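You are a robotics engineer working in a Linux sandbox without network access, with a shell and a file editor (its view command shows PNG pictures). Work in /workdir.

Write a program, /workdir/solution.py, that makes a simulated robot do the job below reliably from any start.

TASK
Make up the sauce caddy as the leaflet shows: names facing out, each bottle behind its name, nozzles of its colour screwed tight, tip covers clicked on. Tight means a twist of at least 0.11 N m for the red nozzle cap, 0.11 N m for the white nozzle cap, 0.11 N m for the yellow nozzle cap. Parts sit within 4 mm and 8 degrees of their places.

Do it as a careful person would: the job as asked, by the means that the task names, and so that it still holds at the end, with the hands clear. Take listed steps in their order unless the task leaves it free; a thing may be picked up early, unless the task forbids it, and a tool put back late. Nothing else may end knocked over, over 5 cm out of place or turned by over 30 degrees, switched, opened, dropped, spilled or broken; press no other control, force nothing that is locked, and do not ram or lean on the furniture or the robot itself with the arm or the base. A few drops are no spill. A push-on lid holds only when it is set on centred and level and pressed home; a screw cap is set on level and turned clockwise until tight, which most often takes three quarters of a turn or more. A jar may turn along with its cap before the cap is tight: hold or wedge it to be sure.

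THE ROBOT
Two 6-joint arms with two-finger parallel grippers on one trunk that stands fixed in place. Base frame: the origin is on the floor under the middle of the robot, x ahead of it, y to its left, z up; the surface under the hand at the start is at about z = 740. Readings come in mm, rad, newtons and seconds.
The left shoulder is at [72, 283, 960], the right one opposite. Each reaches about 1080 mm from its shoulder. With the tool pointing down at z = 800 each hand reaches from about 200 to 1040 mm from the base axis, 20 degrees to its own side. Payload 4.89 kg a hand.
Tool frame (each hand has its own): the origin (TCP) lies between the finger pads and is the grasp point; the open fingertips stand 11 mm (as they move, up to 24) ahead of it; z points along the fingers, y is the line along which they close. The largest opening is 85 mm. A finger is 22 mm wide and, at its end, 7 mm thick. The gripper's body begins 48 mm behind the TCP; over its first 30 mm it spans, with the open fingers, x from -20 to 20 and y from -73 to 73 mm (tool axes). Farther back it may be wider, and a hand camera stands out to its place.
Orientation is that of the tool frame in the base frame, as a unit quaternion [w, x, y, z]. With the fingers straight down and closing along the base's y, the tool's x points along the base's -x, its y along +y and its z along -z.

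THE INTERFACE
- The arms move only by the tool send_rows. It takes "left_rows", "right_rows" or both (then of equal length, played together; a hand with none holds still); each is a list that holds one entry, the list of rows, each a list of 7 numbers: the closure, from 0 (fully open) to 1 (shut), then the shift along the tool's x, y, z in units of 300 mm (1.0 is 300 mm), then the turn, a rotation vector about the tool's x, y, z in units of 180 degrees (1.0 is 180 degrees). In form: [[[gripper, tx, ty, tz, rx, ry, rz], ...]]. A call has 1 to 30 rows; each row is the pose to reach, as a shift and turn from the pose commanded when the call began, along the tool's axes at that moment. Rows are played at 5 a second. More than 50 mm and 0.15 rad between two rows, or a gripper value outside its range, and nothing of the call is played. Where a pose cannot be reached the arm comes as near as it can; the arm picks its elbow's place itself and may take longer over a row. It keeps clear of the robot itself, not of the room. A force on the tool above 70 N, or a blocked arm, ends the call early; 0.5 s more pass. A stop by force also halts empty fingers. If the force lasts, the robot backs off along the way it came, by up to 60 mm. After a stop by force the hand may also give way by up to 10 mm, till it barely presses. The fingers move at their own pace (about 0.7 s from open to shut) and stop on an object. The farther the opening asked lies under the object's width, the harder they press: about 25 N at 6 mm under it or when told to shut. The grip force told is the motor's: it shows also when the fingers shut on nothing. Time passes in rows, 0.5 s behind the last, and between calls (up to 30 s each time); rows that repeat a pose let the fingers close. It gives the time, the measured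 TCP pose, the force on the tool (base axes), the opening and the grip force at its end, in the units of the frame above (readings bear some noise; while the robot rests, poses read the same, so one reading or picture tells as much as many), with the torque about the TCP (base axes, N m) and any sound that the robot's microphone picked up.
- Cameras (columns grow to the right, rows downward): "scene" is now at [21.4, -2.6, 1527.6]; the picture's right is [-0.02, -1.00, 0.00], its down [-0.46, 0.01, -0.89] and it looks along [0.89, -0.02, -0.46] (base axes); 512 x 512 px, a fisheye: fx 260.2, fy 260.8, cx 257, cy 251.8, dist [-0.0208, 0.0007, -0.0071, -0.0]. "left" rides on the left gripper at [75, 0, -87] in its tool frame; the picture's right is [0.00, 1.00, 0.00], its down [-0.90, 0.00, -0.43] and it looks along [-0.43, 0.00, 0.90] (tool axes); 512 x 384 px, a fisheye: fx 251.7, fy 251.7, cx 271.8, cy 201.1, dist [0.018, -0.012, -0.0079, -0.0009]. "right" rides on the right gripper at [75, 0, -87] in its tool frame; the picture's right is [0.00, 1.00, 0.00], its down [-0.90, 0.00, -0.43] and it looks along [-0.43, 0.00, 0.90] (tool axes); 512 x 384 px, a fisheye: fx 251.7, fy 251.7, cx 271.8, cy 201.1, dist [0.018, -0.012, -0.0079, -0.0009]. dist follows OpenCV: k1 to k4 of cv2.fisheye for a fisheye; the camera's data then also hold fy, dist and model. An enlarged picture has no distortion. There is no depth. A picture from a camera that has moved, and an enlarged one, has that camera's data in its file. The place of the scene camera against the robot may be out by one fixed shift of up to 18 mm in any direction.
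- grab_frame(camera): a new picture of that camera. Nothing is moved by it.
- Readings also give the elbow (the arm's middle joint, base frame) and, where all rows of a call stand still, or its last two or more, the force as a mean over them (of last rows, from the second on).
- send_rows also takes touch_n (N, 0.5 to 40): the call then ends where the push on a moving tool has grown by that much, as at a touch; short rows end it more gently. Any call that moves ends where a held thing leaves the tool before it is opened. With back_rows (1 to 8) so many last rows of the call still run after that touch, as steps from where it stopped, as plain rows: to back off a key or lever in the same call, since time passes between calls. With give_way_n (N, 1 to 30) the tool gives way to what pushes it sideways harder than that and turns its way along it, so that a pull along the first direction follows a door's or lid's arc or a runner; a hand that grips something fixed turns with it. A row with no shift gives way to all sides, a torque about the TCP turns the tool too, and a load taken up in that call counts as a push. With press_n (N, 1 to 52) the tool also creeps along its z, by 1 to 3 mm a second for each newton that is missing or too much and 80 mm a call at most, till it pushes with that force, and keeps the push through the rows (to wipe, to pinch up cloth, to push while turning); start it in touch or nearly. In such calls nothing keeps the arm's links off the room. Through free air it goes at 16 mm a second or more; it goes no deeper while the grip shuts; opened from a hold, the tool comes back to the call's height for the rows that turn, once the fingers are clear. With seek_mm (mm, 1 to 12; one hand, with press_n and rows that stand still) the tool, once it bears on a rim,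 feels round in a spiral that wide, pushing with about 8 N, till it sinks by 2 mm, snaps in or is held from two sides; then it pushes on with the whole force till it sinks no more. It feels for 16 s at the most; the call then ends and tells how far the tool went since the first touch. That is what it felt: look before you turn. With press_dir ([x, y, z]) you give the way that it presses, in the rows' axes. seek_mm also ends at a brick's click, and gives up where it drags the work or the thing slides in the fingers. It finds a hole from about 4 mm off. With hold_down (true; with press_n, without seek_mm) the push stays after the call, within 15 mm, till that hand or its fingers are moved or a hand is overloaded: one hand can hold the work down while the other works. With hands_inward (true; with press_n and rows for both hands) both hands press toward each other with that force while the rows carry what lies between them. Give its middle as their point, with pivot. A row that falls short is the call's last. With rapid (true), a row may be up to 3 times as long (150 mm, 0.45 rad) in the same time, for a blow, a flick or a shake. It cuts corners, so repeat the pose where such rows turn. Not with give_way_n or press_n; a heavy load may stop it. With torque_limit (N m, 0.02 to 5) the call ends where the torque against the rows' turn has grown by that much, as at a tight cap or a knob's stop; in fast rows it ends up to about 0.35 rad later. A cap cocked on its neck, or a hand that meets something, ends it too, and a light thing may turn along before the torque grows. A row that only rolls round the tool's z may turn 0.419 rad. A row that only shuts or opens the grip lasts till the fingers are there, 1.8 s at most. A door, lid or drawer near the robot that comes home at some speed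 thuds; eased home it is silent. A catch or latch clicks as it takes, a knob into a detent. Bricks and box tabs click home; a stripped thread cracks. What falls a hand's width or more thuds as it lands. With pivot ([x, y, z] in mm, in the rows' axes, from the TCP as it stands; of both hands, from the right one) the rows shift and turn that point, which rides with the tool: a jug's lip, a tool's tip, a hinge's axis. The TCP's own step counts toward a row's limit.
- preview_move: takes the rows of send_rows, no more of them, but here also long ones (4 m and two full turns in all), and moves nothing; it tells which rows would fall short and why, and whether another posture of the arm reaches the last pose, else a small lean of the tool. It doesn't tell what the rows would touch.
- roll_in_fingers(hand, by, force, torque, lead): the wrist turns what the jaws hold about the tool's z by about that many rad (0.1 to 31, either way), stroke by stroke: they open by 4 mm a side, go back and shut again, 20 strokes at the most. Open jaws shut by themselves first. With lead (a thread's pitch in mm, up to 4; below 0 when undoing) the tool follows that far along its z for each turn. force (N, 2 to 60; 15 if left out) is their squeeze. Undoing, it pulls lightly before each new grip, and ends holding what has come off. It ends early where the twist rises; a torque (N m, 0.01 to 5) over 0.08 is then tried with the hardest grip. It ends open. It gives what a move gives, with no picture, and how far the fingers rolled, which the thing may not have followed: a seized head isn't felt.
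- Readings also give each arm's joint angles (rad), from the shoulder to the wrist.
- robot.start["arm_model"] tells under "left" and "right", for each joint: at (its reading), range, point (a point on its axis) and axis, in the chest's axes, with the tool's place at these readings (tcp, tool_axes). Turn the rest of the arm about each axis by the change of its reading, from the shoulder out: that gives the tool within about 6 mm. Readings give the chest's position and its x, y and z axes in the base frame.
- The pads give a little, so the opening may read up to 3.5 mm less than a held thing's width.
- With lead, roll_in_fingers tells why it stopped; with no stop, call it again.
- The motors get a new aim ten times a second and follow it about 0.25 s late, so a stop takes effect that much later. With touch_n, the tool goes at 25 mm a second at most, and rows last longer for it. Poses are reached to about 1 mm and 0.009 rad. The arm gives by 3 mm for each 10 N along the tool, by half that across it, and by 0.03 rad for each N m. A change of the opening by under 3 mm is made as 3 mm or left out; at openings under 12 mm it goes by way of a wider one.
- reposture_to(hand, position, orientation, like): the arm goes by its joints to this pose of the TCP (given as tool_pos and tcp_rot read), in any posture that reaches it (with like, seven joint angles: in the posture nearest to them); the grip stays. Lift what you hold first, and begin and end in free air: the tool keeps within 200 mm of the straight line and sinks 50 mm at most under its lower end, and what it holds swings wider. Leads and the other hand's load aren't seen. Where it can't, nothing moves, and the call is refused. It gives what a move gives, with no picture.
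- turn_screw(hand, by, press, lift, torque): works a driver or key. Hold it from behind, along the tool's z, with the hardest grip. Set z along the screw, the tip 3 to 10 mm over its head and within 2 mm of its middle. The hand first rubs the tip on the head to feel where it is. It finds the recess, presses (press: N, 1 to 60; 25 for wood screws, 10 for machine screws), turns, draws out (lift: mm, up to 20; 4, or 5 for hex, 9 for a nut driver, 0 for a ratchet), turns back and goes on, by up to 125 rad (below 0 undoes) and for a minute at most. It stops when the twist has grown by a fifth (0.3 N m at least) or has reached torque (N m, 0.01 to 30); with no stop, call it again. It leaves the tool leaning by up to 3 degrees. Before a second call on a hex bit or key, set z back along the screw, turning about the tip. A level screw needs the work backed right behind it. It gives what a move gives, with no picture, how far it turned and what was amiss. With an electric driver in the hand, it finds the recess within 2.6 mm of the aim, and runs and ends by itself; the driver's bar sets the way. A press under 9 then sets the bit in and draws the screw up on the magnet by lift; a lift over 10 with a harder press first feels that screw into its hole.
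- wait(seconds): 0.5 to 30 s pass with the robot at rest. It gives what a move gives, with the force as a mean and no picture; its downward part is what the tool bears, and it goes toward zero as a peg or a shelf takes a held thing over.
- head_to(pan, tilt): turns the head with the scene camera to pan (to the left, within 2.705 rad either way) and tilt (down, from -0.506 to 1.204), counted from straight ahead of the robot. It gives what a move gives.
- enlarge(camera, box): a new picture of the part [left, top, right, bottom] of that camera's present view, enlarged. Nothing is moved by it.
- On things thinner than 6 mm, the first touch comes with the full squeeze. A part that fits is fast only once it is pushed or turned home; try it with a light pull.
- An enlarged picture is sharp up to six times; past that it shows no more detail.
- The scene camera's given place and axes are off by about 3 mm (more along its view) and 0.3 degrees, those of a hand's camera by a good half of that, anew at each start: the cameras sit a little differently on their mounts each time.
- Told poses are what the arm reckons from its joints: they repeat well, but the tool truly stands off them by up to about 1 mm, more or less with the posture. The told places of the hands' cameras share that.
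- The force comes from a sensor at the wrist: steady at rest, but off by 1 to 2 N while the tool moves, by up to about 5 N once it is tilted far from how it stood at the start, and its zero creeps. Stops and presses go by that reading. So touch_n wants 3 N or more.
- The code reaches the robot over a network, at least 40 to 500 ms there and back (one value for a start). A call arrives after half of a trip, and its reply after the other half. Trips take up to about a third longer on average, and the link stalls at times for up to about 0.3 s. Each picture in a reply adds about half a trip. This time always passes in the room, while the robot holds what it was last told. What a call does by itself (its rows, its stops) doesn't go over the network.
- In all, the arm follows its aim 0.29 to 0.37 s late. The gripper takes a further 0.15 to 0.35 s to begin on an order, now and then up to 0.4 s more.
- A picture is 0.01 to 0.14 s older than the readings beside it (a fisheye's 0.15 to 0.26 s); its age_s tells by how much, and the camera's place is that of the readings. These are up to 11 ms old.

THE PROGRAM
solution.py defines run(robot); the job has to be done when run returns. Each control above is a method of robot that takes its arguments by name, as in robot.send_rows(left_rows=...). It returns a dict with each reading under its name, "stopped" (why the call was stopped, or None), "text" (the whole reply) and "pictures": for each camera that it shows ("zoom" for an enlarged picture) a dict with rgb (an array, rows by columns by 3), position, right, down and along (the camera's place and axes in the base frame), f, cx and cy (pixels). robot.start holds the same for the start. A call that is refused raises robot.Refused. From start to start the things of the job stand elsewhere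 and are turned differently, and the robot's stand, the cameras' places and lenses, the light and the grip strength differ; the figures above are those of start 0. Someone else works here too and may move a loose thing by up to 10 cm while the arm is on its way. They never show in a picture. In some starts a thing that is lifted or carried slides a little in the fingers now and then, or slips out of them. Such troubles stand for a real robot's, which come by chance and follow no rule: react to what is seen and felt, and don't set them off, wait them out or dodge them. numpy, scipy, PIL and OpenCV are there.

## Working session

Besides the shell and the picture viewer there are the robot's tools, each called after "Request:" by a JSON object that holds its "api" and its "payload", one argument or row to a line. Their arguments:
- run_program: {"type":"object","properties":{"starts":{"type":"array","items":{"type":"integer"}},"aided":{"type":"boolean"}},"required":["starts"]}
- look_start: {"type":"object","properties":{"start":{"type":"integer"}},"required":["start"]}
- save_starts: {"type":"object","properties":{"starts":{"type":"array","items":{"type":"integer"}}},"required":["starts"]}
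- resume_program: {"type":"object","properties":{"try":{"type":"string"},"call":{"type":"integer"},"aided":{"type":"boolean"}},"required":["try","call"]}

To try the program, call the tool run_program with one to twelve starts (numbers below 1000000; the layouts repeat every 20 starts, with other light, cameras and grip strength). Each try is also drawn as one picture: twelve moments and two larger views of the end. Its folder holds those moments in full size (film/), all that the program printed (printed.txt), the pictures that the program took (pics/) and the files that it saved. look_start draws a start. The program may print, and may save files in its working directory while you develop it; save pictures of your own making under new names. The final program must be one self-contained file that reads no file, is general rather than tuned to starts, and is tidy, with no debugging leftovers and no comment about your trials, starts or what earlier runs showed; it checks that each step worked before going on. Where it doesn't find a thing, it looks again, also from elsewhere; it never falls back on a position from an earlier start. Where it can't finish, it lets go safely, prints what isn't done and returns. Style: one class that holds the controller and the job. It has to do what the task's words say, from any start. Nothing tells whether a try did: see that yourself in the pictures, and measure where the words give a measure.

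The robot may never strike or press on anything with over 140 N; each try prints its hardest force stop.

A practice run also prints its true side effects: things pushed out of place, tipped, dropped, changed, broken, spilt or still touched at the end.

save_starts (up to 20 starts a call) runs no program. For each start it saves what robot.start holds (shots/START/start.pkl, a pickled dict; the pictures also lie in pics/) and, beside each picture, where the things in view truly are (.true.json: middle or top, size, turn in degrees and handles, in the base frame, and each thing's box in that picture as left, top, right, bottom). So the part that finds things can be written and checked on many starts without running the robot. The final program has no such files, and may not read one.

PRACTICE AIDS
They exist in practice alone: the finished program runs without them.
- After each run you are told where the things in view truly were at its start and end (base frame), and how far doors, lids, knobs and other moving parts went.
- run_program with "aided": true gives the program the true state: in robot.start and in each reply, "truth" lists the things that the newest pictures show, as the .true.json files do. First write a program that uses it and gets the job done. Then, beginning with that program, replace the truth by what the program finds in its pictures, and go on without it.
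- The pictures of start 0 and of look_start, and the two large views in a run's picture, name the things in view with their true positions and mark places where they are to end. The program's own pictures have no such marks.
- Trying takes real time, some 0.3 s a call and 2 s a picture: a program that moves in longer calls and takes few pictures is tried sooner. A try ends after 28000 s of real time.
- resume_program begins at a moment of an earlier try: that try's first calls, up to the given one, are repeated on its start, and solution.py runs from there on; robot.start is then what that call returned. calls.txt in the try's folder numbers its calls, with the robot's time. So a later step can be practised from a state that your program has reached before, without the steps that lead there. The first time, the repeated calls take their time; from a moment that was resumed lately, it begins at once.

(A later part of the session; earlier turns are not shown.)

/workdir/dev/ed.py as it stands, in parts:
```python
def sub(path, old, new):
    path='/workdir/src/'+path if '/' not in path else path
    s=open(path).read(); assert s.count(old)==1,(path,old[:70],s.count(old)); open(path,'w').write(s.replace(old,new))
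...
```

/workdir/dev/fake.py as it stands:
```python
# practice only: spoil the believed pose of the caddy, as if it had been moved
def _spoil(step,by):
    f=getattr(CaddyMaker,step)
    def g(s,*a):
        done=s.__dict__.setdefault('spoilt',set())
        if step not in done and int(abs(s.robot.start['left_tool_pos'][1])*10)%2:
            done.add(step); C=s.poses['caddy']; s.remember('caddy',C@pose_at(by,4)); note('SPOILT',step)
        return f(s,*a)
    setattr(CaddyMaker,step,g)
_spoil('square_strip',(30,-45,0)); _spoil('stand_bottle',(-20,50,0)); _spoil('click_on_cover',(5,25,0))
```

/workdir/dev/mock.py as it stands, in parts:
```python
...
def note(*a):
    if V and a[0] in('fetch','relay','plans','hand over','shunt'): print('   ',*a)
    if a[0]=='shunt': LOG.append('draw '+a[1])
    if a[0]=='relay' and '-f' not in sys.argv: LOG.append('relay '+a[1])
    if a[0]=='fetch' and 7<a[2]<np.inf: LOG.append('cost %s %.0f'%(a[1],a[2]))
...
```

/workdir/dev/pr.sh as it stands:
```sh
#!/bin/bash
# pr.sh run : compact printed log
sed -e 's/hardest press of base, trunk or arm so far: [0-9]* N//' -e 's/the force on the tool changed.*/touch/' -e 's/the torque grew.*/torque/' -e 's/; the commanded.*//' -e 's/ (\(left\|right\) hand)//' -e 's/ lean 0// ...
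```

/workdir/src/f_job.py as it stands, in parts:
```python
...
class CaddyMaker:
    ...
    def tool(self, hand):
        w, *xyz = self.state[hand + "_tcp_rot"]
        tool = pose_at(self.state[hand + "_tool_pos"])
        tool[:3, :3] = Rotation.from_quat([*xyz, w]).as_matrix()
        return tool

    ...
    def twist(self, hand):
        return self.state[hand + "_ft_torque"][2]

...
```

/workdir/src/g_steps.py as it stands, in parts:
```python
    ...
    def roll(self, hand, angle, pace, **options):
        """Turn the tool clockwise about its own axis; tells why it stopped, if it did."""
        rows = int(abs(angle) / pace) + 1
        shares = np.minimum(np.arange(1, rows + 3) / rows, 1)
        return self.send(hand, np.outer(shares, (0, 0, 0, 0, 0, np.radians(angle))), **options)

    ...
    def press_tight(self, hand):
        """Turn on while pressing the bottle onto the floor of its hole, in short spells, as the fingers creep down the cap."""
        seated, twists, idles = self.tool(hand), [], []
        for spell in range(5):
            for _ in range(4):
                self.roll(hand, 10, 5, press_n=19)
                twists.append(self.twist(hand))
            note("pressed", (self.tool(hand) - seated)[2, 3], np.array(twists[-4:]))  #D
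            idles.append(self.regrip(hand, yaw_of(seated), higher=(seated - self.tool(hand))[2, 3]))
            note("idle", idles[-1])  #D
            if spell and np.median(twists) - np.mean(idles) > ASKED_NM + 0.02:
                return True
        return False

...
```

Request:
{"api": "run_program", "payload": {
  "starts": [3,6,14],
  "aided": true
}}

```text
start 3: the program ran to its end; ended at 1008 s after 487 calls; force stops 0; side effects: none; picture: runs/022_start3/film.png
truly, at the start (base frame, mm): sauce caddy middle [626.0, -2.0, 764.0], turned -94.0 degrees; name strip middle [711.0, -317.0, 775.0], turned -89.0 degrees; red sauce bottle middle [606.0, 443.0, 811.0], turned 31.0 degrees; white sauce bottle middle [477.0, 114.0, 811.0], turned 0.0 degrees; yellow sauce bottle middle [744.0, 308.0, 811.0], turned -96.0 degrees; red nozzle cap middle [439.0, -397.0, 763.0], turned -45.0 degrees; red tip cover middle [522.0, -376.0, 747.0], turned -63.0 degrees; white nozzle cap middle [437.0, -7.0, 763.0], turned 31.0 degrees; white tip cover middle [572.0, -194.0, 747.0], turned -54.0 degrees; yellow nozzle cap middle [783.0, -191.0, 763.0], turned 135.0 degrees; yellow tip cover middle [651.0, -276.0, 747.0], turned -96.0 degrees; drying rest middle [711.0, -317.0, 753.0], turned -89.0 degrees; leaflet middle [985.0, -181.0, 873.0], turned -90.0 degrees
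truly, at the end (base frame, mm): sauce caddy middle [627.0, -1.0, 764.0], turned -95.0 degrees; name strip middle [590.0, 2.0, 776.0], turned -95.0 degrees; red sauce bottle middle [639.0, 71.0, 820.0], turned -43.0 degrees; white sauce bottle middle [634.0, -1.0, 820.0], turned -18.0 degrees; yellow sauce bottle middle [626.0, -73.0, 820.0], turned -120.0 degrees; red nozzle cap middle [639.0, 71.0, 901.0], turned 137.0 degrees; red tip cover middle [639.0, 71.0, 924.0], turned -156.0 degrees; white nozzle cap middle [634.0, -1.0, 901.0], turned 162.0 degrees; white tip cover middle [634.0, -1.0, 924.0], turned -156.0 degrees; yellow nozzle cap middle [626.0, -73.0, 901.0], turned -23.0 degrees; yellow tip cover middle [626.0, -73.0, 924.0], turned -166.0 degrees
#487 Not done: tightening the red cap, tightening the white cap.

start 6: the program ran to its end; ended at 922 s after 418 calls; force stops 0; side effects: none; picture: runs/022_start6/film.png
truly, at the start (base frame, mm): sauce caddy middle [718.0, 106.0, 764.0], turned -85.0 degrees; name strip middle [894.0, -154.0, 775.0], turned -103.0 degrees; red sauce bottle middle [758.0, 480.0, 811.0], turned -167.0 degrees; white sauce bottle middle [663.0, 277.0, 811.0], turned 135.0 degrees; yellow sauce bottle middle [858.0, 295.0, 811.0], turned -65.0 degrees; red nozzle cap middle [720.0, -93.0, 763.0], turned -58.0 degrees; red tip cover middle [808.0, -194.0, 747.0], turned 44.0 degrees; white nozzle cap middle [742.0, -241.0, 763.0], turned -45.0 degrees; white tip cover middle [816.0, -97.0, 747.0], turned 22.0 degrees; yellow nozzle cap middle [926.0, 156.0, 763.0], turned 164.0 degrees; yellow tip cover middle [715.0, -178.0, 747.0], turned 160.0 degrees; drying rest middle [894.0, -154.0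, 753.0], turned -103.0 degrees
truly, at the end (base frame, mm): sauce caddy middle [720.0, 107.0, 764.0], turned -85.0 degrees; name strip middle [683.0, 103.0, 776.0], turned -85.0 degrees; red sauce bottle middle [719.0, 180.0, 820.0], turned -144.0 degrees; white sauce bottle middle [725.0, 108.0, 820.0], turned 131.0 degrees; yellow sauce bottle middle [732.0, 36.0, 820.0], turned -68.0 degrees; red nozzle cap middle [719.0, 180.0, 901.0], turned 172.0 degrees; red tip cover middle [719.0, 180.0, 924.0], turned -144.0 degrees; white nozzle cap middle [725.0, 108.0, 901.0], turned -175.0 degrees; white tip cover middle [725.0, 108.0, 924.0], turned -153.0 degrees; yellow nozzle cap middle [732.0, 36.0, 901.0], turned -5.0 degrees; yellow tip cover middle [732.0, 36.0, 924.0], turned -153.0 degrees
#418 The caddy is made up.

start 14: the program ran to its end; ended at 1111 s after 479 calls; force stops 0; side effects: none; picture: runs/022_start14/film.png
truly, at the start (base frame, mm): sauce caddy middle [767.0, -122.0, 764.0], turned -163.0 degrees; name strip middle [924.0, -332.0, 775.0], turned -86.0 degrees; red sauce bottle middle [895.0, 263.0, 811.0], turned -88.0 degrees; white sauce bottle middle [769.0, 7.0, 811.0], turned -52.0 degrees; yellow sauce bottle middle [910.0, 150.0, 811.0], turned -58.0 degrees; red nozzle cap middle [778.0, -562.0, 763.0], turned -31.0 degrees; red tip cover middle [866.0, -517.0, 747.0], turned -69.0 degrees; white nozzle cap middle [772.0, -345.0, 763.0], turned -169.0 degrees; white tip cover middle [848.0, -303.0, 747.0], turned 12.0 degrees; yellow nozzle cap middle [780.0, -261.0, 763.0], turned -155.0 degrees; yellow tip cover middle [864.0, -418.0, 749.0], turned -75.0 degrees; drying rest middle [924.0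, -332.0, 753.0], turned -86.0 degrees; leaflet middle [1086.0, -443.0, 873.0], turned -86.0 degrees
truly, at the end (base frame, mm): sauce caddy middle [768.0, -123.0, 764.0], turned -164.0 degrees; name strip middle [758.0, -87.0, 776.0], turned -164.0 degrees; red sauce bottle middle [839.0, -106.0, 820.0], turned -162.0 degrees; white sauce bottle middle [770.0, -127.0, 820.0], turned -89.0 degrees; yellow sauce bottle middle [701.0, -147.0, 820.0], turned -32.0 degrees; red nozzle cap middle [839.0, -106.0, 901.0], turned 121.0 degrees; red tip cover middle [839.0, -106.0, 924.0], turned -112.0 degrees; white nozzle cap middle [770.0, -127.0, 901.0], turned -31.0 degrees; white tip cover middle [770.0, -127.0, 924.0], turned -73.0 degrees; yellow nozzle cap middle [701.0, -147.0, 901.0], turned 66.0 degrees; yellow tip cover middle [701.0, -147.0, 924.0], turned -53.0 degrees
#455 Trouble: the yellow cover is not where it was.
#479 Not done: tightening the red cap, tightening the white cap.
```

```bash
cd /workdir; for r in 3 6 14; do echo == $r; grep -h "stroke\|twists\|pressed\|idle \|truth cap" runs/022_start$r/notes.txt | grep -v "cover pressed" | sed 's/^#[0-9]* //' | cut -c1-70 | tr '\n' ';' | sed 's/truth cap[^;]*;/\n/g'; done; ls runs/022_start3; grep -v "^#" runs/022_start3/printed.txt | cut -c1-300 | head
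```

```text
== 3
stroke 239.87 131.86;stroke 479.89 128.96;stroke 720.01 127.06;stroke 960.39 125.96;pressed -4.10 [0.11 0.16 0.16 0.08];idle 0.01;pressed -6.90 [0.09 0.09 0.13 0.15];idle 0.00;pressed -5.00 [0.11 0.12 0.11 0.12];idle -0.01;pressed -6.20 [-0.04  0.15  0.15  0.1 ];idle -0.03;pressed -6.00 [0.04 0.14 0.13 0.19];idle -0.01;  
stroke 239.91 131.84;stroke 480.18 129.74;stroke 719.94 127.24;stroke 959.95 126.85;pressed -7.10 [0.13 0.1  0.11 0.15];idle 0.02;pressed -4.60 [0.03 0.15 0.16 0.23];idle 0.02;pressed -7.20 [0.04 0.13 0.12 0.25];idle 0.03;pressed -3.50 [0.09 0.11 0.12 0.12];idle -0.01;pressed -6.20 [-0.03  0.13  0.11  0.17];idle 0.03;  
stroke 239.57 131.49;stroke 479.34 128.79;stroke 718.91 126.79;stroke 958.99 126.59;pressed -5.20 [0.03 0.13 0.13 0.17];idle 0.01;pressed -3.70 [0.15 0.17 0.13 0.24];idle 0.01;pressed -4.80 [0.06 0.17 0.23 0.22];idle 0.01;  
== 6
stroke 239.89 130.84;stroke 480.11 128.84;stroke 720.00 127.64;stroke 959.82 127.04;pressed -1.40 [0.12 0.09 0.16 0.14];idle -0.02;pressed -0.20 [0.09 0.18 0.11 0.19];idle 0.00;  
stroke 239.69 131.88;stroke 479.79 130.08;stroke 719.89 127.98;stroke 959.99 128.18;pressed -0.20 [0.15 0.12 0.04 0.14];idle -0.02;pressed 0.10 [0.13 0.13 0.12 0.11];idle 0.00;  
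stroke 239.58 131.25;stroke 479.25 129.45;stroke 718.76 127.65;stroke 958.59 127.15;pressed -0.30 [0.08 0.06 0.12 0.12];idle -0.02;pressed -0.30 [0.13 0.09 0.13 0.11];idle -0.03;  
== 14
stroke 239.68 131.41;stroke 479.52 128.91;stroke 719.19 126.91;stroke 959.29 126.61;pressed -8.40 [0.13 0.16 0.11 0.15];idle 0.02;pressed -8.50 [-0.04  0.11  0.16  0.16];idle 0.03;pressed -8.40 [0.07 0.15 0.17 0.15];idle 0.04;pressed -8.10 [0.08 0.17 0.14 0.23];idle 0.03;pressed -8.30 [0.03 0.14 0.12 0.2 ];idle 0.04;  
stroke 239.82 131.89;stroke 479.64 129.39;stroke 719.71 126.49;stroke 959.78 126.39;pressed -6.40 [0.14 0.18 0.15 0.16];idle 0.04;pressed -8.20 [0.1  0.18 0.12 0.24];idle 0.03;pressed -8.00 [-0.01  0.16  0.2   0.25];idle 0.03;pressed -8.30 [0.1  0.16 0.17 0.21];idle 0.05;pressed -7.90 [0.08 0.14 0.13 0.24];idle 0.04;  
stroke 239.75 132.25;stroke 479.91 130.05;stroke 719.50 128.45;stroke 959.09 128.15;pressed -9.10 [0.05 0.22 0.18 0.13];idle 0.03;pressed -8.80 [0.12 0.17 0.19 0.18];idle 0.05;  
calls.txt
film
film.png
log.pkl
notes.txt
pics
printed.txt
solution.py
```

```bash
cd /workdir; python - <<'E'
import sys; sys.path.insert(0,'dev')
from ed import *
sub('g_steps.py','''            for _ in range(4):
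                self.roll(hand, 10, 5, press_n=19)
                twists.append(self.twist(hand))
            note("pressed", (self.tool(hand) - seated)[2, 3], np.array(twists[-4:]))  #D
''','''            for angle in (20, 10, 10):
                self.roll(hand, angle, 5, press_n=19)
                twists.append(self.twist(hand))
            note("pressed", (self.tool(hand) - seated)[2, 3], np.array(twists[-3:]))  #D
''')
E
./mkd.sh "$(cat dev/drop.py dev/fake.py)
DROPS=['strip','red bottle','red cap','white cap','yellow cover']; SEED=1; CLOSE=0; PSTRIP=0.65"
```

```text
(no output)
```

Request:
{"api": "run_program", "payload": {
  "starts": [28,40,41,42,47,53,55,57,58,16,12,25],
  "aided": true
}}

```text
start 28: the program ran to its end; ended at 625 s after 192 calls; force stops 0; side effects: none; picture: runs/023_start28/film.png
truly, at the start (base frame, mm): sauce caddy middle [778.0, 88.0, 764.0], turned 7.0 degrees; name strip middle [866.0, -183.0, 775.0], turned -96.0 degrees; red sauce bottle middle [654.0, 495.0, 811.0], turned -96.0 degrees; white sauce bottle middle [857.0, 248.0, 811.0], turned -89.0 degrees; yellow sauce bottle middle [689.0, 350.0, 811.0], turned -119.0 degrees; red nozzle cap middle [671.0, -36.0, 763.0], turned 174.0 degrees; red tip cover middle [820.0, -353.0, 747.0], turned 77.0 degrees; white nozzle cap middle [619.0, -234.0, 763.0], turned 15.0 degrees; white tip cover middle [806.0, -87.0, 749.0], turned -117.0 degrees; yellow nozzle cap middle [530.0, -190.0, 763.0], turned -101.0 degrees; yellow tip cover middle [764.0, -103.0, 747.0], turned 136.0 degrees
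truly, at the end (base frame, mm): sauce caddy middle [778.0, 88.0, 764.0], turned 7.0 degrees; name strip middle [866.0, -183.0, 775.0], turned -96.0 degrees; red sauce bottle middle [654.0, 495.0, 811.0], turned -96.0 degrees; white sauce bottle middle [857.0, 248.0, 811.0], turned -89.0 degrees; yellow sauce bottle middle [689.0, 350.0, 811.0], turned -119.0 degrees; red nozzle cap middle [671.0, -36.0, 763.0], turned 174.0 degrees; red tip cover middle [820.0, -353.0, 747.0], turned 77.0 degrees; white nozzle cap middle [619.0, -234.0, 763.0], turned 15.0 degrees; white tip cover middle [806.0, -87.0, 749.0], turned -117.0 degrees; yellow nozzle cap middle [530.0, -190.0, 763.0], turned -101.0 degrees; yellow tip cover middle [764.0, -103.0, 747.0], turned 136.0 degrees
#47 Trouble: the strip slipped.
#54 Trouble: no hand can get at the strip.
#79 Trouble: the fingers missed the strip.
  return _methods._mean(a, axis=axis, dtype=dtype,
  ret = ret.dtype.type(ret / rcount)
#89 Trouble: the strip is not where it was.
#106 Trouble: the fingers missed the strip.
#114 Trouble: the strip is not where it was.
#122 Trouble: the strip is not where it was.
#140 Trouble: the fingers missed the strip.
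#156 Trouble: the fingers missed the strip.
#174 Trouble: the fingers missed the strip.
#190 Trouble: the fingers missed the strip.
#190 Giving up: the fingers missed the strip.
#192 Not done: strip, red bottle, white bottle, yellow bottle, red cap, white cap, yellow cap, red cover, white cover, yellow cover.

start 40: the program ran to its end; ended at 1312 s after 543 calls; force stops 0; side effects: none; picture: runs/023_start40/film.png
truly, at the start (base frame, mm): sauce caddy middle [645.0, 13.0, 764.0], turned 104.0 degrees; name strip middle [761.0, -265.0, 775.0], turned -90.0 degrees; red sauce bottle middle [534.0, 394.0, 811.0], turned 9.0 degrees; white sauce bottle middle [514.0, 145.0, 811.0], turned -60.0 degrees; yellow sauce bottle middle [606.0, 227.0, 811.0], turned -88.0 degrees; red nozzle cap middle [828.0, -220.0, 763.0], turned 165.0 degrees; red tip cover middle [619.0, -336.0, 747.0], turned -99.0 degrees; white nozzle cap middle [468.0, -283.0, 763.0], turned 70.0 degrees; white tip cover middle [607.0, -186.0, 749.0], turned -63.0 degrees; yellow nozzle cap middle [627.0, -444.0, 763.0], turned -140.0 degrees; yellow tip cover middle [566.0, -264.0, 747.0], turned 87.0 degrees; drying rest middle [761.0, -265.0, 753.0], turned -90.0 degrees; leaflet middle [987.0, -292.0, 873.0], turned -95.0 degrees
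truly, at the end (base frame, mm): sauce caddy middle [644.0, 13.0, 764.0], turned 104.0 degrees; name strip middle [681.0, 22.0, 776.0], turned 104.0 degrees; red sauce bottle middle [656.0, -58.0, 820.0], turned 2.0 degrees; white sauce bottle middle [639.0, 13.0, 820.0], turned -80.0 degrees; yellow sauce bottle middle [622.0, 81.0, 820.0], turned -115.0 degrees; red nozzle cap middle [656.0, -58.0, 901.0], turned 26.0 degrees; red tip cover middle [656.0, -58.0, 924.0], turned -165.0 degrees; white nozzle cap middle [639.0, 13.0, 901.0], turned -63.0 degrees; white tip cover middle [639.0, 13.0, 924.0], turned -33.0 degrees; yellow nozzle cap middle [622.0, 81.0, 901.0], turned 71.0 degrees; yellow tip cover middle [622.0, 81.0, 924.0], turned -148.0 degrees
#50 Trouble: the strip slipped.
#69 Trouble: the caddy is not where it was.
#118 Trouble: the red bottle slipped.
#145 Trouble: the caddy is not where it was.
#214 Trouble: the red cap slipped.
#313 Trouble: the white cap slipped.
#462 Trouble: the red cap is not where it was.
#488 Trouble: the white cover is not where it was.
#543 The caddy is made up.

start 41: the program ran to its end; ended at 1405 s after 595 calls; force stops 0; side effects: none; picture: runs/023_start41/film.png
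truly, at the start (base frame, mm): sauce caddy middle [721.0, -146.0, 764.0], turned 92.0 degrees; name strip middle [800.0, -347.0, 775.0], turned -91.0 degrees; red sauce bottle middle [819.0, 242.0, 811.0], turned -141.0 degrees; white sauce bottle middle [768.0, 103.0, 811.0], turned -53.0 degrees; yellow sauce bottle middle [593.0, 173.0, 811.0], turned -60.0 degrees; red nozzle cap middle [591.0, -145.0, 763.0], turned 180.0 degrees; red tip cover middle [752.0, -536.0, 747.0], turned -21.0 degrees; white nozzle cap middle [634.0, -374.0, 763.0], turned -48.0 degrees; white tip cover middle [656.0, -296.0, 747.0], turned -125.0 degrees; yellow nozzle cap middle [567.0, -19.0, 763.0], turned 118.0 degrees; yellow tip cover middle [723.0, -430.0, 747.0], turned -113.0 degrees
truly, at the end (base frame, mm): sauce caddy middle [734.0, -50.0, 764.0], turned 85.0 degrees; name strip middle [772.0, -53.0, 776.0], turned 85.0 degrees; red sauce bottle middle [723.0, -122.0, 820.0], turned 8.0 degrees; white sauce bottle middle [730.0, -50.0, 820.0], turned -98.0 degrees; yellow sauce bottle middle [735.0, 21.0, 820.0], turned -105.0 degrees; red nozzle cap middle [723.0, -122.0, 901.0], turned 98.0 degrees; red tip cover middle [723.0, -122.0, 924.0], turned -166.0 degrees; white nozzle cap middle [730.0, -50.0, 901.0], turned 8.0 degrees; white tip cover middle [730.0, -50.0, 924.0], turned -163.0 degrees; yellow nozzle cap middle [735.0, 21.0, 901.0], turned -89.0 degrees; yellow tip cover middle [735.0, 21.0, 924.0], turned -166.0 degrees
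#50 Trouble: the strip slipped.
#85 Trouble: the caddy is not where it was.
#136 Trouble: the red bottle slipped.
#183 Trouble: the caddy is not where it was.
#250 Trouble: the red cap slipped.
#343 Trouble: the white cap slipped.
#526 Trouble: the red cap is not where it was.
#595 The caddy is made up.

start 42: the program ran to its end; ended at 1091 s after 483 calls; force stops 0; side effects: none; picture: runs/023_start42/film.png
truly, at the start (base frame, mm): sauce caddy middle [622.0, -74.0, 764.0], turned -80.0 degrees; name strip middle [759.0, -326.0, 775.0], turned -96.0 degrees; red sauce bottle middle [500.0, 344.0, 811.0], turned 36.0 degrees; white sauce bottle middle [750.0, 102.0, 811.0], turned 7.0 degrees; yellow sauce bottle middle [598.0, 277.0, 811.0], turned -111.0 degrees; red nozzle cap middle [483.0, -236.0, 763.0], turned -45.0 degrees; red tip cover middle [733.0, -472.0, 747.0], turned 21.0 degrees; white nozzle cap middle [742.0, -113.0, 763.0], turned 4.0 degrees; white tip cover middle [767.0, -195.0, 747.0], turned -139.0 degrees; yellow nozzle cap middle [597.0, -310.0, 763.0], turned -98.0 degrees; yellow tip cover middle [675.0, -293.0, 749.0], turned -107.0 degrees; drying rest middle [759.0, -326.0, 753.0], turned -96.0 degrees; leaflet middle [943.0, -405.0, 873.0], turned -85.0 degrees
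truly, at the end (base frame, mm): sauce caddy middle [622.0, -74.0, 764.0], turned -80.0 degrees; name strip middle [586.0, -81.0, 776.0], turned -80.0 degrees; red sauce bottle middle [615.0, -3.0, 820.0], turned -120.0 degrees; white sauce bottle middle [627.0, -73.0, 820.0], turned -24.0 degrees; yellow sauce bottle middle [639.0, -144.0, 820.0], turned -152.0 degrees; red nozzle cap middle [615.0, -3.0, 901.0], turned -169.0 degrees; red tip cover middle [615.0, -3.0, 924.0], turned -151.0 degrees; white nozzle cap middle [627.0, -73.0, 901.0], turned -96.0 degrees; white tip cover middle [627.0, -73.0, 924.0], turned -168.0 degrees; yellow nozzle cap middle [639.0, -144.0, 901.0], turned 77.0 degrees; yellow tip cover middle [639.0, -144.0, 924.0], turned -179.0 degrees
#86 Trouble: the red bottle slipped.
#180 Trouble: the red cap slipped.
#258 Trouble: the white cap slipped.
#446 Trouble: the yellow cover slipped.
#483 The caddy is made up.

start 47: the program ran to its end; ended at 1396 s after 684 calls; force stops 0; side effects: none; picture: runs/023_start47/film.png
truly, at the start (base frame, mm): sauce caddy middle [653.0, 103.0, 764.0], turned -97.0 degrees; name strip middle [799.0, -62.0, 775.0], turned -85.0 degrees; red sauce bottle middle [763.0, 458.0, 811.0], turned 132.0 degrees; white sauce bottle middle [562.0, 329.0, 811.0], turned -100.0 degrees; yellow sauce bottle middle [687.0, 344.0, 811.0], turned -22.0 degrees; red nozzle cap middle [478.0, 101.0, 763.0], turned -67.0 degrees; red tip cover middle [763.0, -263.0, 747.0], turned -74.0 degrees; white nozzle cap middle [625.0, -144.0, 763.0], turned -100.0 degrees; white tip cover middle [555.0, 48.0, 747.0], turned 147.0 degrees; yellow nozzle cap middle [565.0, -74.0, 763.0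], turned -131.0 degrees; yellow tip cover middle [599.0, -208.0, 749.0], turned -110.0 degrees; drying rest middle [799.0, -62.0, 753.0], turned -85.0 degrees; leaflet middle [997.0, -200.0, 873.0], turned -99.0 degrees
truly, at the end (base frame, mm): sauce caddy middle [654.0, 103.0, 764.0], turned -97.0 degrees; name strip middle [616.0, 108.0, 776.0], turned -97.0 degrees; red sauce bottle middle [666.0, 174.0, 820.0], turned 35.0 degrees; white sauce bottle middle [659.0, 103.0, 820.0], turned -157.0 degrees; yellow sauce bottle middle [650.0, 30.0, 820.0], turned -85.0 degrees; red nozzle cap middle [666.0, 174.0, 901.0], turned 115.0 degrees; red tip cover middle [666.0, 174.0, 924.0], turned -155.0 degrees; white nozzle cap middle [659.0, 103.0, 901.0], turned 95.0 degrees; white tip cover middle [659.0, 103.0, 924.0], turned -156.0 degrees; yellow nozzle cap middle [650.0, 30.0, 901.0], turned 38.0 degrees; yellow tip cover middle [625.0, 0.0, 798.0], turned -106.0 degrees
#48 Trouble: the strip slipped.
#116 Trouble: the red bottle slipped.
#207 Trouble: the red cap slipped.
#290 Trouble: the white cap slipped.
#477 Trouble: the yellow cover slipped.
#528 Trouble: the yellow cover is nowhere to be seen.
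#559 Trouble: the yellow cover is nowhere to be seen.
#590 Trouble: the yellow cover is nowhere to be seen.
#621 Trouble: the yellow cover is nowhere to be seen.
#652 Trouble: the yellow cover is nowhere to be seen.
#683 Trouble: the yellow cover is nowhere to be seen.
#683 Giving up: the yellow cover is nowhere to be seen.
#684 Not done: yellow cover.

start 53: the program ran to its end; ended at 1272 s after 482 calls; force stops 0; side effects: none; picture: runs/023_start53/film.png
truly, at the start (base frame, mm): sauce caddy middle [632.0, -61.0, 764.0], turned -100.0 degrees; name strip middle [799.0, -290.0, 775.0], turned -79.0 degrees; red sauce bottle middle [650.0, 358.0, 811.0], turned -100.0 degrees; white sauce bottle middle [625.0, 133.0, 811.0], turned -90.0 degrees; yellow sauce bottle middle [660.0, 223.0, 811.0], turned -60.0 degrees; red nozzle cap middle [778.0, -91.0, 763.0], turned 16.0 degrees; red tip cover middle [647.0, -314.0, 747.0], turned 156.0 degrees; white nozzle cap middle [602.0, -487.0, 763.0], turned 5.0 degrees; white tip cover middle [689.0, -211.0, 749.0], turned -115.0 degrees; yellow nozzle cap middle [625.0, -225.0, 763.0], turned -20.0 degrees; yellow tip cover middle [780.0, -422.0, 747.0], turned -23.0 degrees; drying rest middle [799.0, -290.0, 753.0], turned -79.0 degrees
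truly, at the end (base frame, mm): sauce caddy middle [633.0, -61.0, 764.0], turned -101.0 degrees; name strip middle [596.0, -55.0, 776.0], turned -101.0 degrees; red sauce bottle middle [651.0, 8.0, 820.0], turned 131.0 degrees; white sauce bottle middle [638.0, -62.0, 820.0], turned -79.0 degrees; yellow sauce bottle middle [625.0, -133.0, 820.0], turned -111.0 degrees; red nozzle cap middle [651.0, 8.0, 901.0], turned -81.0 degrees; red tip cover middle [651.0, 8.0, 924.0], turned -160.0 degrees; white nozzle cap middle [638.0, -62.0, 901.0], turned -103.0 degrees; white tip cover middle [638.0, -62.0, 924.0], turned -95.0 degrees; yellow nozzle cap middle [625.0, -133.0, 901.0], turned 54.0 degrees; yellow tip cover middle [625.0, -133.0, 924.0], turned -179.0 degrees
#48 Trouble: the caddy is not where it was.
#95 Trouble: the red bottle slipped.
#129 Trouble: the caddy is not where it was.
#203 Trouble: the red cap slipped.
#279 Trouble: the white cap slipped.
#418 Trouble: the red cap is not where it was.
#482 The caddy is made up.

start 55: the program ran to its end; ended at 1383 s after 584 calls; force stops 0; side effects: none; picture: runs/023_start55/film.png
truly, at the start (base frame, mm): sauce caddy middle [628.0, -70.0, 764.0], turned -89.0 degrees; name strip middle [764.0, -385.0, 775.0], turned -86.0 degrees; red sauce bottle middle [525.0, 203.0, 811.0], turned -174.0 degrees; white sauce bottle middle [728.0, 10.0, 811.0], turned -111.0 degrees; yellow sauce bottle middle [704.0, 202.0, 811.0], turned 148.0 degrees; red nozzle cap middle [556.0, -453.0, 763.0], turned -99.0 degrees; red tip cover middle [596.0, -369.0, 747.0], turned -168.0 degrees; white nozzle cap middle [490.0, -225.0, 763.0], turned 20.0 degrees; white tip cover middle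 [707.0, -217.0, 747.0], turned -33.0 degrees; yellow nozzle cap middle [502.0, -104.0, 763.0], turned -177.0 degrees; yellow tip cover middle [576.0, -290.0, 749.0], turned -119.0 degrees; drying rest middle [764.0, -385.0, 753.0], turned -86.0 degrees
truly, at the end (base frame, mm): sauce caddy middle [624.0, -69.0, 764.0], turned -88.0 degrees; name strip middle [586.0, -71.0, 776.0], turned -88.0 degrees; red sauce bottle middle [625.0, 4.0, 820.0], turned 166.0 degrees; white sauce bottle middle [628.0, -69.0, 820.0], turned -140.0 degrees; yellow sauce bottle middle [631.0, -140.0, 820.0], turned 110.0 degrees; red nozzle cap middle [625.0, 4.0, 901.0], turned -138.0 degrees; red tip cover middle [625.0, 4.0, 924.0], turned -155.0 degrees; white nozzle cap middle [628.0, -69.0, 901.0], turned -129.0 degrees; white tip cover middle [628.0, -69.0, 924.0], turned -159.0 degrees; yellow nozzle cap middle [631.0, -140.0, 901.0], turned -10.0 degrees; yellow tip cover middle [631.0, -140.0, 924.0], turned 14.0 degrees
#49 Trouble: the strip slipped.
#69 Trouble: the caddy is not where it was.
#117 Trouble: the red bottle slipped.
#135 Trouble: the red bottle slipped.
#181 Trouble: the caddy is not where it was.
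#250 Trouble: the red cap slipped.
#266 Trouble: the red cap slipped.
#350 Trouble: the white cap slipped.
#497 Trouble: the red cap is not where it was.
#553 Trouble: the yellow cover slipped.
#584 The caddy is made up.

start 57: the program ran to its end; ended at 1362 s after 507 calls; force stops 0; side effects: none; picture: runs/023_start57/film.png
truly, at the start (base frame, mm): sauce caddy middle [822.0, -70.0, 764.0], turned -84.0 degrees; name strip middle [909.0, -346.0, 775.0], turned -87.0 degrees; red sauce bottle middle [895.0, 293.0, 811.0], turned -98.0 degrees; white sauce bottle middle [810.0, 169.0, 811.0], turned -177.0 degrees; yellow sauce bottle middle [905.0, 181.0, 811.0], turned -125.0 degrees; red nozzle cap middle [985.0, -148.0, 763.0], turned 147.0 degrees; red tip cover middle [811.0, -415.0, 747.0], turned 130.0 degrees; white nozzle cap middle [635.0, -167.0, 763.0], turned -58.0 degrees; white tip cover middle [817.0, -266.0, 747.0], turned -103.0 degrees; yellow nozzle cap middle [720.0, -181.0, 763.0], turned 157.0 degrees; yellow tip cover middle [720.0, -234.0, 749.0], turned -55.0 degrees; drying rest middle [909.0, -346.0, 753.0], turned -87.0 degrees
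truly, at the end (base frame, mm): sauce caddy middle [823.0, -70.0, 764.0], turned -84.0 degrees; name strip middle [786.0, -74.0, 776.0], turned -84.0 degrees; red sauce bottle middle [820.0, 2.0, 820.0], turned -41.0 degrees; white sauce bottle middle [828.0, -70.0, 820.0], turned 138.0 degrees; yellow sauce bottle middle [837.0, -140.0, 820.0], turned 173.0 degrees; red nozzle cap middle [820.0, 2.0, 901.0], turned -135.0 degrees; red tip cover middle [820.0, 2.0, 924.0], turned -171.0 degrees; white nozzle cap middle [828.0, -70.0, 901.0], turned 179.0 degrees; white tip cover middle [828.0, -70.0, 924.0], turned -175.0 degrees; yellow nozzle cap middle [837.0, -140.0, 901.0], turned -82.0 degrees; yellow tip cover middle [837.0, -140.0, 924.0], turned -55.0 degrees
#50 Trouble: the caddy is not where it was.
#100 Trouble: the red bottle slipped.
#135 Trouble: the caddy is not where it was.
#207 Trouble: the red cap slipped.
#283 Trouble: the white cap slipped.
#444 Trouble: the white cap is not where it was.
#480 Trouble: the yellow cover slipped.
#507 The caddy is made up.

start 58: the program ran to its end; ended at 1476 s after 600 calls; force stops 0; side effects: none; picture: runs/023_start58/film.png
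truly, at the start (base frame, mm): sauce caddy middle [803.0, -12.0, 764.0], turned -94.0 degrees; name strip middle [907.0, -275.0, 775.0], turned -93.0 degrees; red sauce bottle middle [662.0, 324.0, 811.0], turned -1.0 degrees; white sauce bottle middle [726.0, 162.0, 811.0], turned 2.0 degrees; yellow sauce bottle middle [713.0, 245.0, 811.0], turned 115.0 degrees; red nozzle cap middle [649.0, -247.0, 763.0], turned 128.0 degrees; red tip cover middle [820.0, -377.0, 747.0], turned -142.0 degrees; white nozzle cap middle [768.0, -310.0, 763.0], turned -45.0 degrees; white tip cover middle [783.0, -195.0, 747.0], turned -70.0 degrees; yellow nozzle cap middle [947.0, 99.0, 763.0], turned -27.0 degrees; yellow tip cover middle [840.0, -212.0, 747.0], turned -50.0 degrees
truly, at the end (base frame, mm): sauce caddy middle [712.0, -38.0, 764.0], turned -88.0 degrees; name strip middle [674.0, -39.0, 776.0], turned -88.0 degrees; red sauce bottle middle [714.0, 34.0, 820.0], turned 74.0 degrees; white sauce bottle middle [717.0, -39.0, 820.0], turned -17.0 degrees; yellow sauce bottle middle [719.0, -110.0, 820.0], turned 115.0 degrees; red nozzle cap middle [714.0, 34.0, 901.0], turned -20.0 degrees; red tip cover middle [714.0, 34.0, 924.0], turned -149.0 degrees; white nozzle cap middle [717.0, -39.0, 901.0], turned -166.0 degrees; white tip cover middle [717.0, -39.0, 924.0], turned -158.0 degrees; yellow nozzle cap middle [719.0, -110.0, 901.0], turned 124.0 degrees; yellow tip cover middle [719.0, -110.0, 924.0], turned -156.0 degrees
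#49 Trouble: the strip slipped.
#67 Trouble: the fingers missed the strip.
#99 Trouble: the caddy is not where it was.
#148 Trouble: the red bottle slipped.
#202 Trouble: the caddy is not where it was.
#250 Trouble: the yellow bottle slipped.
#288 Trouble: the red cap slipped.
#367 Trouble: the white cap slipped.
#528 Trouble: the red cap is not where it was.
#576 Trouble: the yellow cover is not where it was.
#600 The caddy is made up.

start 16: the program ran to its end; ended at 1360 s after 567 calls; force stops 0; side effects: none; picture: runs/023_start16/film.png
truly, at the start (base frame, mm): sauce caddy middle [482.0, 72.0, 764.0], turned 5.0 degrees; name strip middle [718.0, -182.0, 775.0], turned -93.0 degrees; red sauce bottle middle [478.0, 400.0, 811.0], turned 76.0 degrees; white sauce bottle middle [667.0, 75.0, 811.0], turned 57.0 degrees; yellow sauce bottle middle [655.0, 263.0, 811.0], turned -79.0 degrees; red nozzle cap middle [554.0, -186.0, 763.0], turned -4.0 degrees; red tip cover middle [644.0, -341.0, 747.0], turned -90.0 degrees; white nozzle cap middle [552.0, -416.0, 763.0], turned 114.0 degrees; white tip cover middle [679.0, -58.0, 749.0], turned -96.0 degrees; yellow nozzle cap middle [436.0, 172.0, 763.0], turned 46.0 degrees; yellow tip cover middle [510.0, -114.0, 747.0], turned -2.0 degrees; drying rest middle [718.0, -182.0, 753.0], turned -93.0 degrees; leaflet middle [899.0, -198.0, 873.0], turned -86.0 degrees
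truly, at the end (base frame, mm): sauce caddy middle [482.0, 72.0, 764.0], turned 5.0 degrees; name strip middle [485.0, 35.0, 776.0], turned 5.0 degrees; red sauce bottle middle [411.0, 72.0, 820.0], turned 105.0 degrees; white sauce bottle middle [483.0, 78.0, 820.0], turned 52.0 degrees; yellow sauce bottle middle [553.0, 82.0, 820.0], turned -105.0 degrees; red nozzle cap middle [411.0, 72.0, 901.0], turned -125.0 degrees; red tip cover middle [411.0, 72.0, 924.0], turned -174.0 degrees; white nozzle cap middle [483.0, 78.0, 901.0], turned -80.0 degrees; white tip cover middle [483.0, 78.0, 924.0], turned -101.0 degrees; yellow nozzle cap middle [553.0, 82.0, 901.0], turned -135.0 degrees; yellow tip cover middle [553.0, 82.0, 924.0], turned -106.0 degrees
#49 Trouble: the strip slipped.
#69 Trouble: the strip slipped.
#138 Trouble: the red bottle slipped.
#230 Trouble: the red cap slipped.
#251 Trouble: the right arm fell short.
#322 Trouble: the white cap slipped.
#425 Trouble: the yellow cap slipped.
#515 Trouble: the white cover is not where it was.
#567 The caddy is made up.

start 12: the program ran to its end; ended at 646 s after 186 calls; force stops 0; side effects: none; picture: runs/023_start12/film.png
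truly, at the start (base frame, mm): sauce caddy middle [620.0, 47.0, 764.0], turned 175.0 degrees; name strip middle [849.0, -284.0, 775.0], turned -105.0 degrees; red sauce bottle middle [641.0, 469.0, 811.0], turned 85.0 degrees; white sauce bottle middle [644.0, 168.0, 811.0], turned 78.0 degrees; yellow sauce bottle middle [770.0, 343.0, 811.0], turned -118.0 degrees; red nozzle cap middle [522.0, -153.0, 763.0], turned -167.0 degrees; red tip cover middle [745.0, -367.0, 747.0], turned -29.0 degrees; white nozzle cap middle [662.0, -412.0, 763.0], turned -31.0 degrees; white tip cover middle [703.0, -160.0, 747.0], turned 147.0 degrees; yellow nozzle cap middle [581.0, -232.0, 763.0], turned 94.0 degrees; yellow tip cover middle [627.0, -290.0, 749.0], turned -85.0 degrees; drying rest middle [849.0, -284.0, 753.0], turned -105.0 degrees
truly, at the end (base frame, mm): sauce caddy middle [618.0, -17.0, 764.0], turned -161.0 degrees; name strip middle [575.0, 96.0, 793.0], turned 90.0 degrees; red sauce bottle middle [641.0, 469.0, 811.0], turned 85.0 degrees; white sauce bottle middle [644.0, 168.0, 811.0], turned 78.0 degrees; yellow sauce bottle middle [770.0, 343.0, 811.0], turned -118.0 degrees; red nozzle cap middle [522.0, -153.0, 763.0], turned -167.0 degrees; red tip cover middle [745.0, -367.0, 747.0], turned -29.0 degrees; white nozzle cap middle [662.0, -412.0, 763.0], turned -31.0 degrees; white tip cover middle [703.0, -160.0, 747.0], turned 147.0 degrees; yellow nozzle cap middle [581.0, -232.0, 763.0], turned 94.0 degrees; yellow tip cover middle [627.0, -290.0, 749.0], turned -85.0 degrees
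#49 Trouble: the strip slipped.
#80 Trouble: the caddy is not where it was.
#97 Trouble: the strip did not meet the caddy's top.
#114 Trouble: the strip did not meet the caddy's top.
#131 Trouble: the strip did not meet the caddy's top.
#147 Trouble: the strip did not meet the caddy's top.
#163 Trouble: the strip did not meet the caddy's top.
#179 Trouble: the strip did not meet the caddy's top.
#179 Giving up: the strip did not meet the caddy's top.
#186 Not done: strip, red bottle, white bottle, yellow bottle, red cap, white cap, yellow cap, red cover, white cover, yellow cover.

start 25: the program ran to its end; ended at 1464 s after 554 calls; force stops 0; side effects: none; picture: runs/023_start25/film.png
truly, at the start (base frame, mm): sauce caddy middle [807.0, -92.0, 764.0], turned -87.0 degrees; name strip middle [898.0, -371.0, 775.0], turned -90.0 degrees; red sauce bottle middle [676.0, 278.0, 811.0], turned 172.0 degrees; white sauce bottle middle [911.0, 27.0, 811.0], turned -118.0 degrees; yellow sauce bottle middle [665.0, 183.0, 811.0], turned 150.0 degrees; red nozzle cap middle [649.0, -260.0, 763.0], turned -97.0 degrees; red tip cover middle [781.0, -476.0, 749.0], turned -69.0 degrees; white nozzle cap middle [609.0, -496.0, 763.0], turned 159.0 degrees; white tip cover middle [738.0, -245.0, 747.0], turned -4.0 degrees; yellow nozzle cap middle [923.0, -92.0, 763.0], turned 77.0 degrees; yellow tip cover middle [824.0, -406.0, 747.0], turned 173.0 degrees
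truly, at the end (base frame, mm): sauce caddy middle [807.0, -92.0, 764.0], turned -87.0 degrees; name strip middle [770.0, -95.0, 776.0], turned -87.0 degrees; red sauce bottle middle [807.0, -20.0, 820.0], turned 76.0 degrees; white sauce bottle middle [813.0, -92.0, 820.0], turned -166.0 degrees; yellow sauce bottle middle [815.0, -163.0, 820.0], turned 162.0 degrees; red nozzle cap middle [807.0, -20.0, 901.0], turned 159.0 degrees; red tip cover middle [807.0, -20.0, 924.0], turned -46.0 degrees; white nozzle cap middle [813.0, -92.0, 901.0], turned 58.0 degrees; white tip cover middle [813.0, -92.0, 924.0], turned -156.0 degrees; yellow nozzle cap middle [815.0, -163.0, 901.0], turned 159.0 degrees; yellow tip cover middle [815.0, -163.0, 924.0], turned -98.0 degrees
#49 Trouble: the strip slipped.
#83 Trouble: the caddy is not where it was.
#132 Trouble: the red bottle slipped.
#171 Trouble: the caddy is not where it was.
#242 Trouble: the red cap slipped.
#321 Trouble: the white cap slipped.
#487 Trouble: the red cap is not where it was.
#554 The caddy is made up.
```

```bash
cd /workdir; p(){ bash dev/pr.sh $1 | awk -v a=$2 -v b=$3 '{n=substr($1,2)+0} n>=a && n<=b' | cut -c1-200; }; echo == 28; p 023_start28 36 90; echo == 12; p 023_start12 47 114
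```

```text
== 28
#37 inspect red cover [ 819.4 -352.8  747.1] yaw 77.4 lean 90 1.00 [1.   1.   0.79 0.79] TRUE [820.0, -353.0, 747.0] yaw 77.0 tilt 90 err [-0.6  0.2  0.1]
#37 fetch strip 2.89 ('right', (0, 0), array([ 868.1 , -176.39,  813.8 ,  -95.74,    0.  ]))
#40 pick strip [ 865.6 -183.5  774.6] yaw -95.7 0.87 err [-0.4 -0.5 -0.4] dyaw 0.3
#45    right {'touch_n': 6} [865.8, -175.1, 813.4] F [-0.2, 0.1, 0.6] T [-0.01, -0.05, 0.0] w 27.90
#47    right {} [865.6, -175.0, 854.8] F [-0.4, 0.1, 0.3] T [-0.01, -0.06, -0.02] w 0.00 stopped in row 6: the held thing left the tool
#47 Trouble: the strip slipped.
#52 inspect strip NONE
#54 inspect strip [1000.3 -251.2  757.1] yaw 89.7 lean 58 0.40 [0.91 0.9  0.8  0.65] err [134.3 -68.2 -17.9] dyaw -174.3 WRONGLEAN
#54 fetch strip inf None
#54 Trouble: no hand can get at the strip.
#56 inspect strip NONE
#58 inspect strip NONE
#62 search strip [398.8  19.8 767.5] yaw 90.0 0.46 err [-467.2  202.8   -7.5] dyaw -174.0
#64 inspect strip NONE
#66 inspect strip [ 413.9 -116.4  761.4] yaw -90.0 lean 136 0.45 [0.69 0.64 0.61 0.6 ] err [-452.1   66.6  -13.6] dyaw 6.0 WRONGLEAN
#66 fetch strip 2.47 ('left', (0, 0), array([ 399.72, -108.26,  794.39,  -90.15,    0.13]))
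#71 pick strip [ 415.  -110.9  762.7] yaw -89.3 lean 44 0.88 err [-451.    72.1  -12.3] dyaw 6.7 WRONGLEAN
#76    left {'touch_n': 6} [400.5, -102.2, 795.9] F [-0.2, 0.8, 1.5] T [-0.09, -0.03, 0.0] w 28.30
#79 Trouble: the fingers missed the strip.
#82 inspect strip NONE
#84 inspect strip [436.4 191.7 764.8] yaw 90.3 lean 34 0.47 [0.84 0.84 0.75 0.71] err [-429.6  374.7  -10.2] dyaw -173.7 WRONGLEAN
#84 hand over right (6, 180) [436.16 276.68 761.56  90.17   0.2 ] [ 600.  120. 1030.   15.   90.] (0, 0)
#89 pick strip [439.7 193.9 764.3] yaw 90.1 lean 147 0.45 err [-426.3  376.9  -10.7] dyaw -173.9 WRONGLEAN
#89 Trouble: the strip is not where it was.
== 12
#47 SPOILT square_strip
#48 DROPPED strip [ 797.1 -209.7  845.2]
#49 Trouble: the strip slipped.
#54 inspect strip NONE
#56 inspect strip [ 805.2 -247.8  742. ] yaw -147.3 lean 90 0.79 [0.91 0.91 0.91 0.91] TRUE [804.0, -248.0, 742.0] yaw -106.0 tilt 90 err [1.2 0.2 0. ]
#56 hand over right (6, 180) [ 828.46 -165.99  760.32   74.14    0.  ] [ 700.    0. 1090.   45.   90.] (0, 180)
#59 pick strip [ 804.5 -247.2  742. ] yaw -60.1 lean 90 0.93 TRUE [804.0, -248.0, 742.0] yaw -106.0 tilt 90 err [0.5 0.8 0. ]
#64    right {'touch_n': 6} [827.0, -165.2, 760.1] F [-0.8, -0.1, 0.4] T [0.02, -0.1, 0.01] w 70.50
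#74    left {'touch_n': 4} [685.3, 40.9, 998.0] F [-2.4, 4.1, 0.6] T [0.04, 0.12, -0.06] w 40.50
#80 refit caddy [601.5  85.9 764.7] yaw 178.6 0.26 err [-18.5  39.1   0.7] dyaw 3.6
#80 Trouble: the caddy is not where it was.
#85 inspect caddy [621.4  47.4 764.5] yaw 174.5 0.79 [0.97 0.78] err [1.4 0.6 0.5] dyaw -0.5
#87 inspect caddy [621.1  46.9 764.9] yaw 174.6 0.72 [0.93 0.92 0.86 0.86] err [1.1 0.1 0.9] dyaw -0.4
#87 clips 174.61 [0.66]
#87 clips -5.39 [0.1]
#93 refit caddy [620.2  44.1 764.9] yaw 175.8 0.98 err [0.2 0.3 0.9] dyaw -0.2
#97    left {'touch_n': 8} [615.4, 72.5, 847.0] F [0.8, 3.1, 0.0] T [0.27, 0.07, 0.13] w 4.50
#97 Trouble: the strip did not meet the caddy's top.
#102 inspect caddy [619.1  36.3 764.5] yaw 178.9 0.89 [0.97 0.79] err [1.1 0.5 0.5] dyaw -0.1
#104 inspect caddy [618.7  25.8 765. ] yaw -1.3 0.78 [0.86 0.86 0.85 0.83] err [  0.7 -10.    1. ] dyaw 179.7
#104 clips -1.26 [0.06]
#104 clips 178.74 [0.63]
#110 refit caddy [618.1  33.2 764.9] yaw -179.9 0.98 err [0.1 0.4 0.9] dyaw 0.1
#114    left {'touch_n': 8} [611.1, 61.3, 846.6] F [0.2, 2.6, 0.4] T [0.22, 0.0, 0.11] w 4.50
#114 Trouble: the strip did not meet the caddy's top.
```

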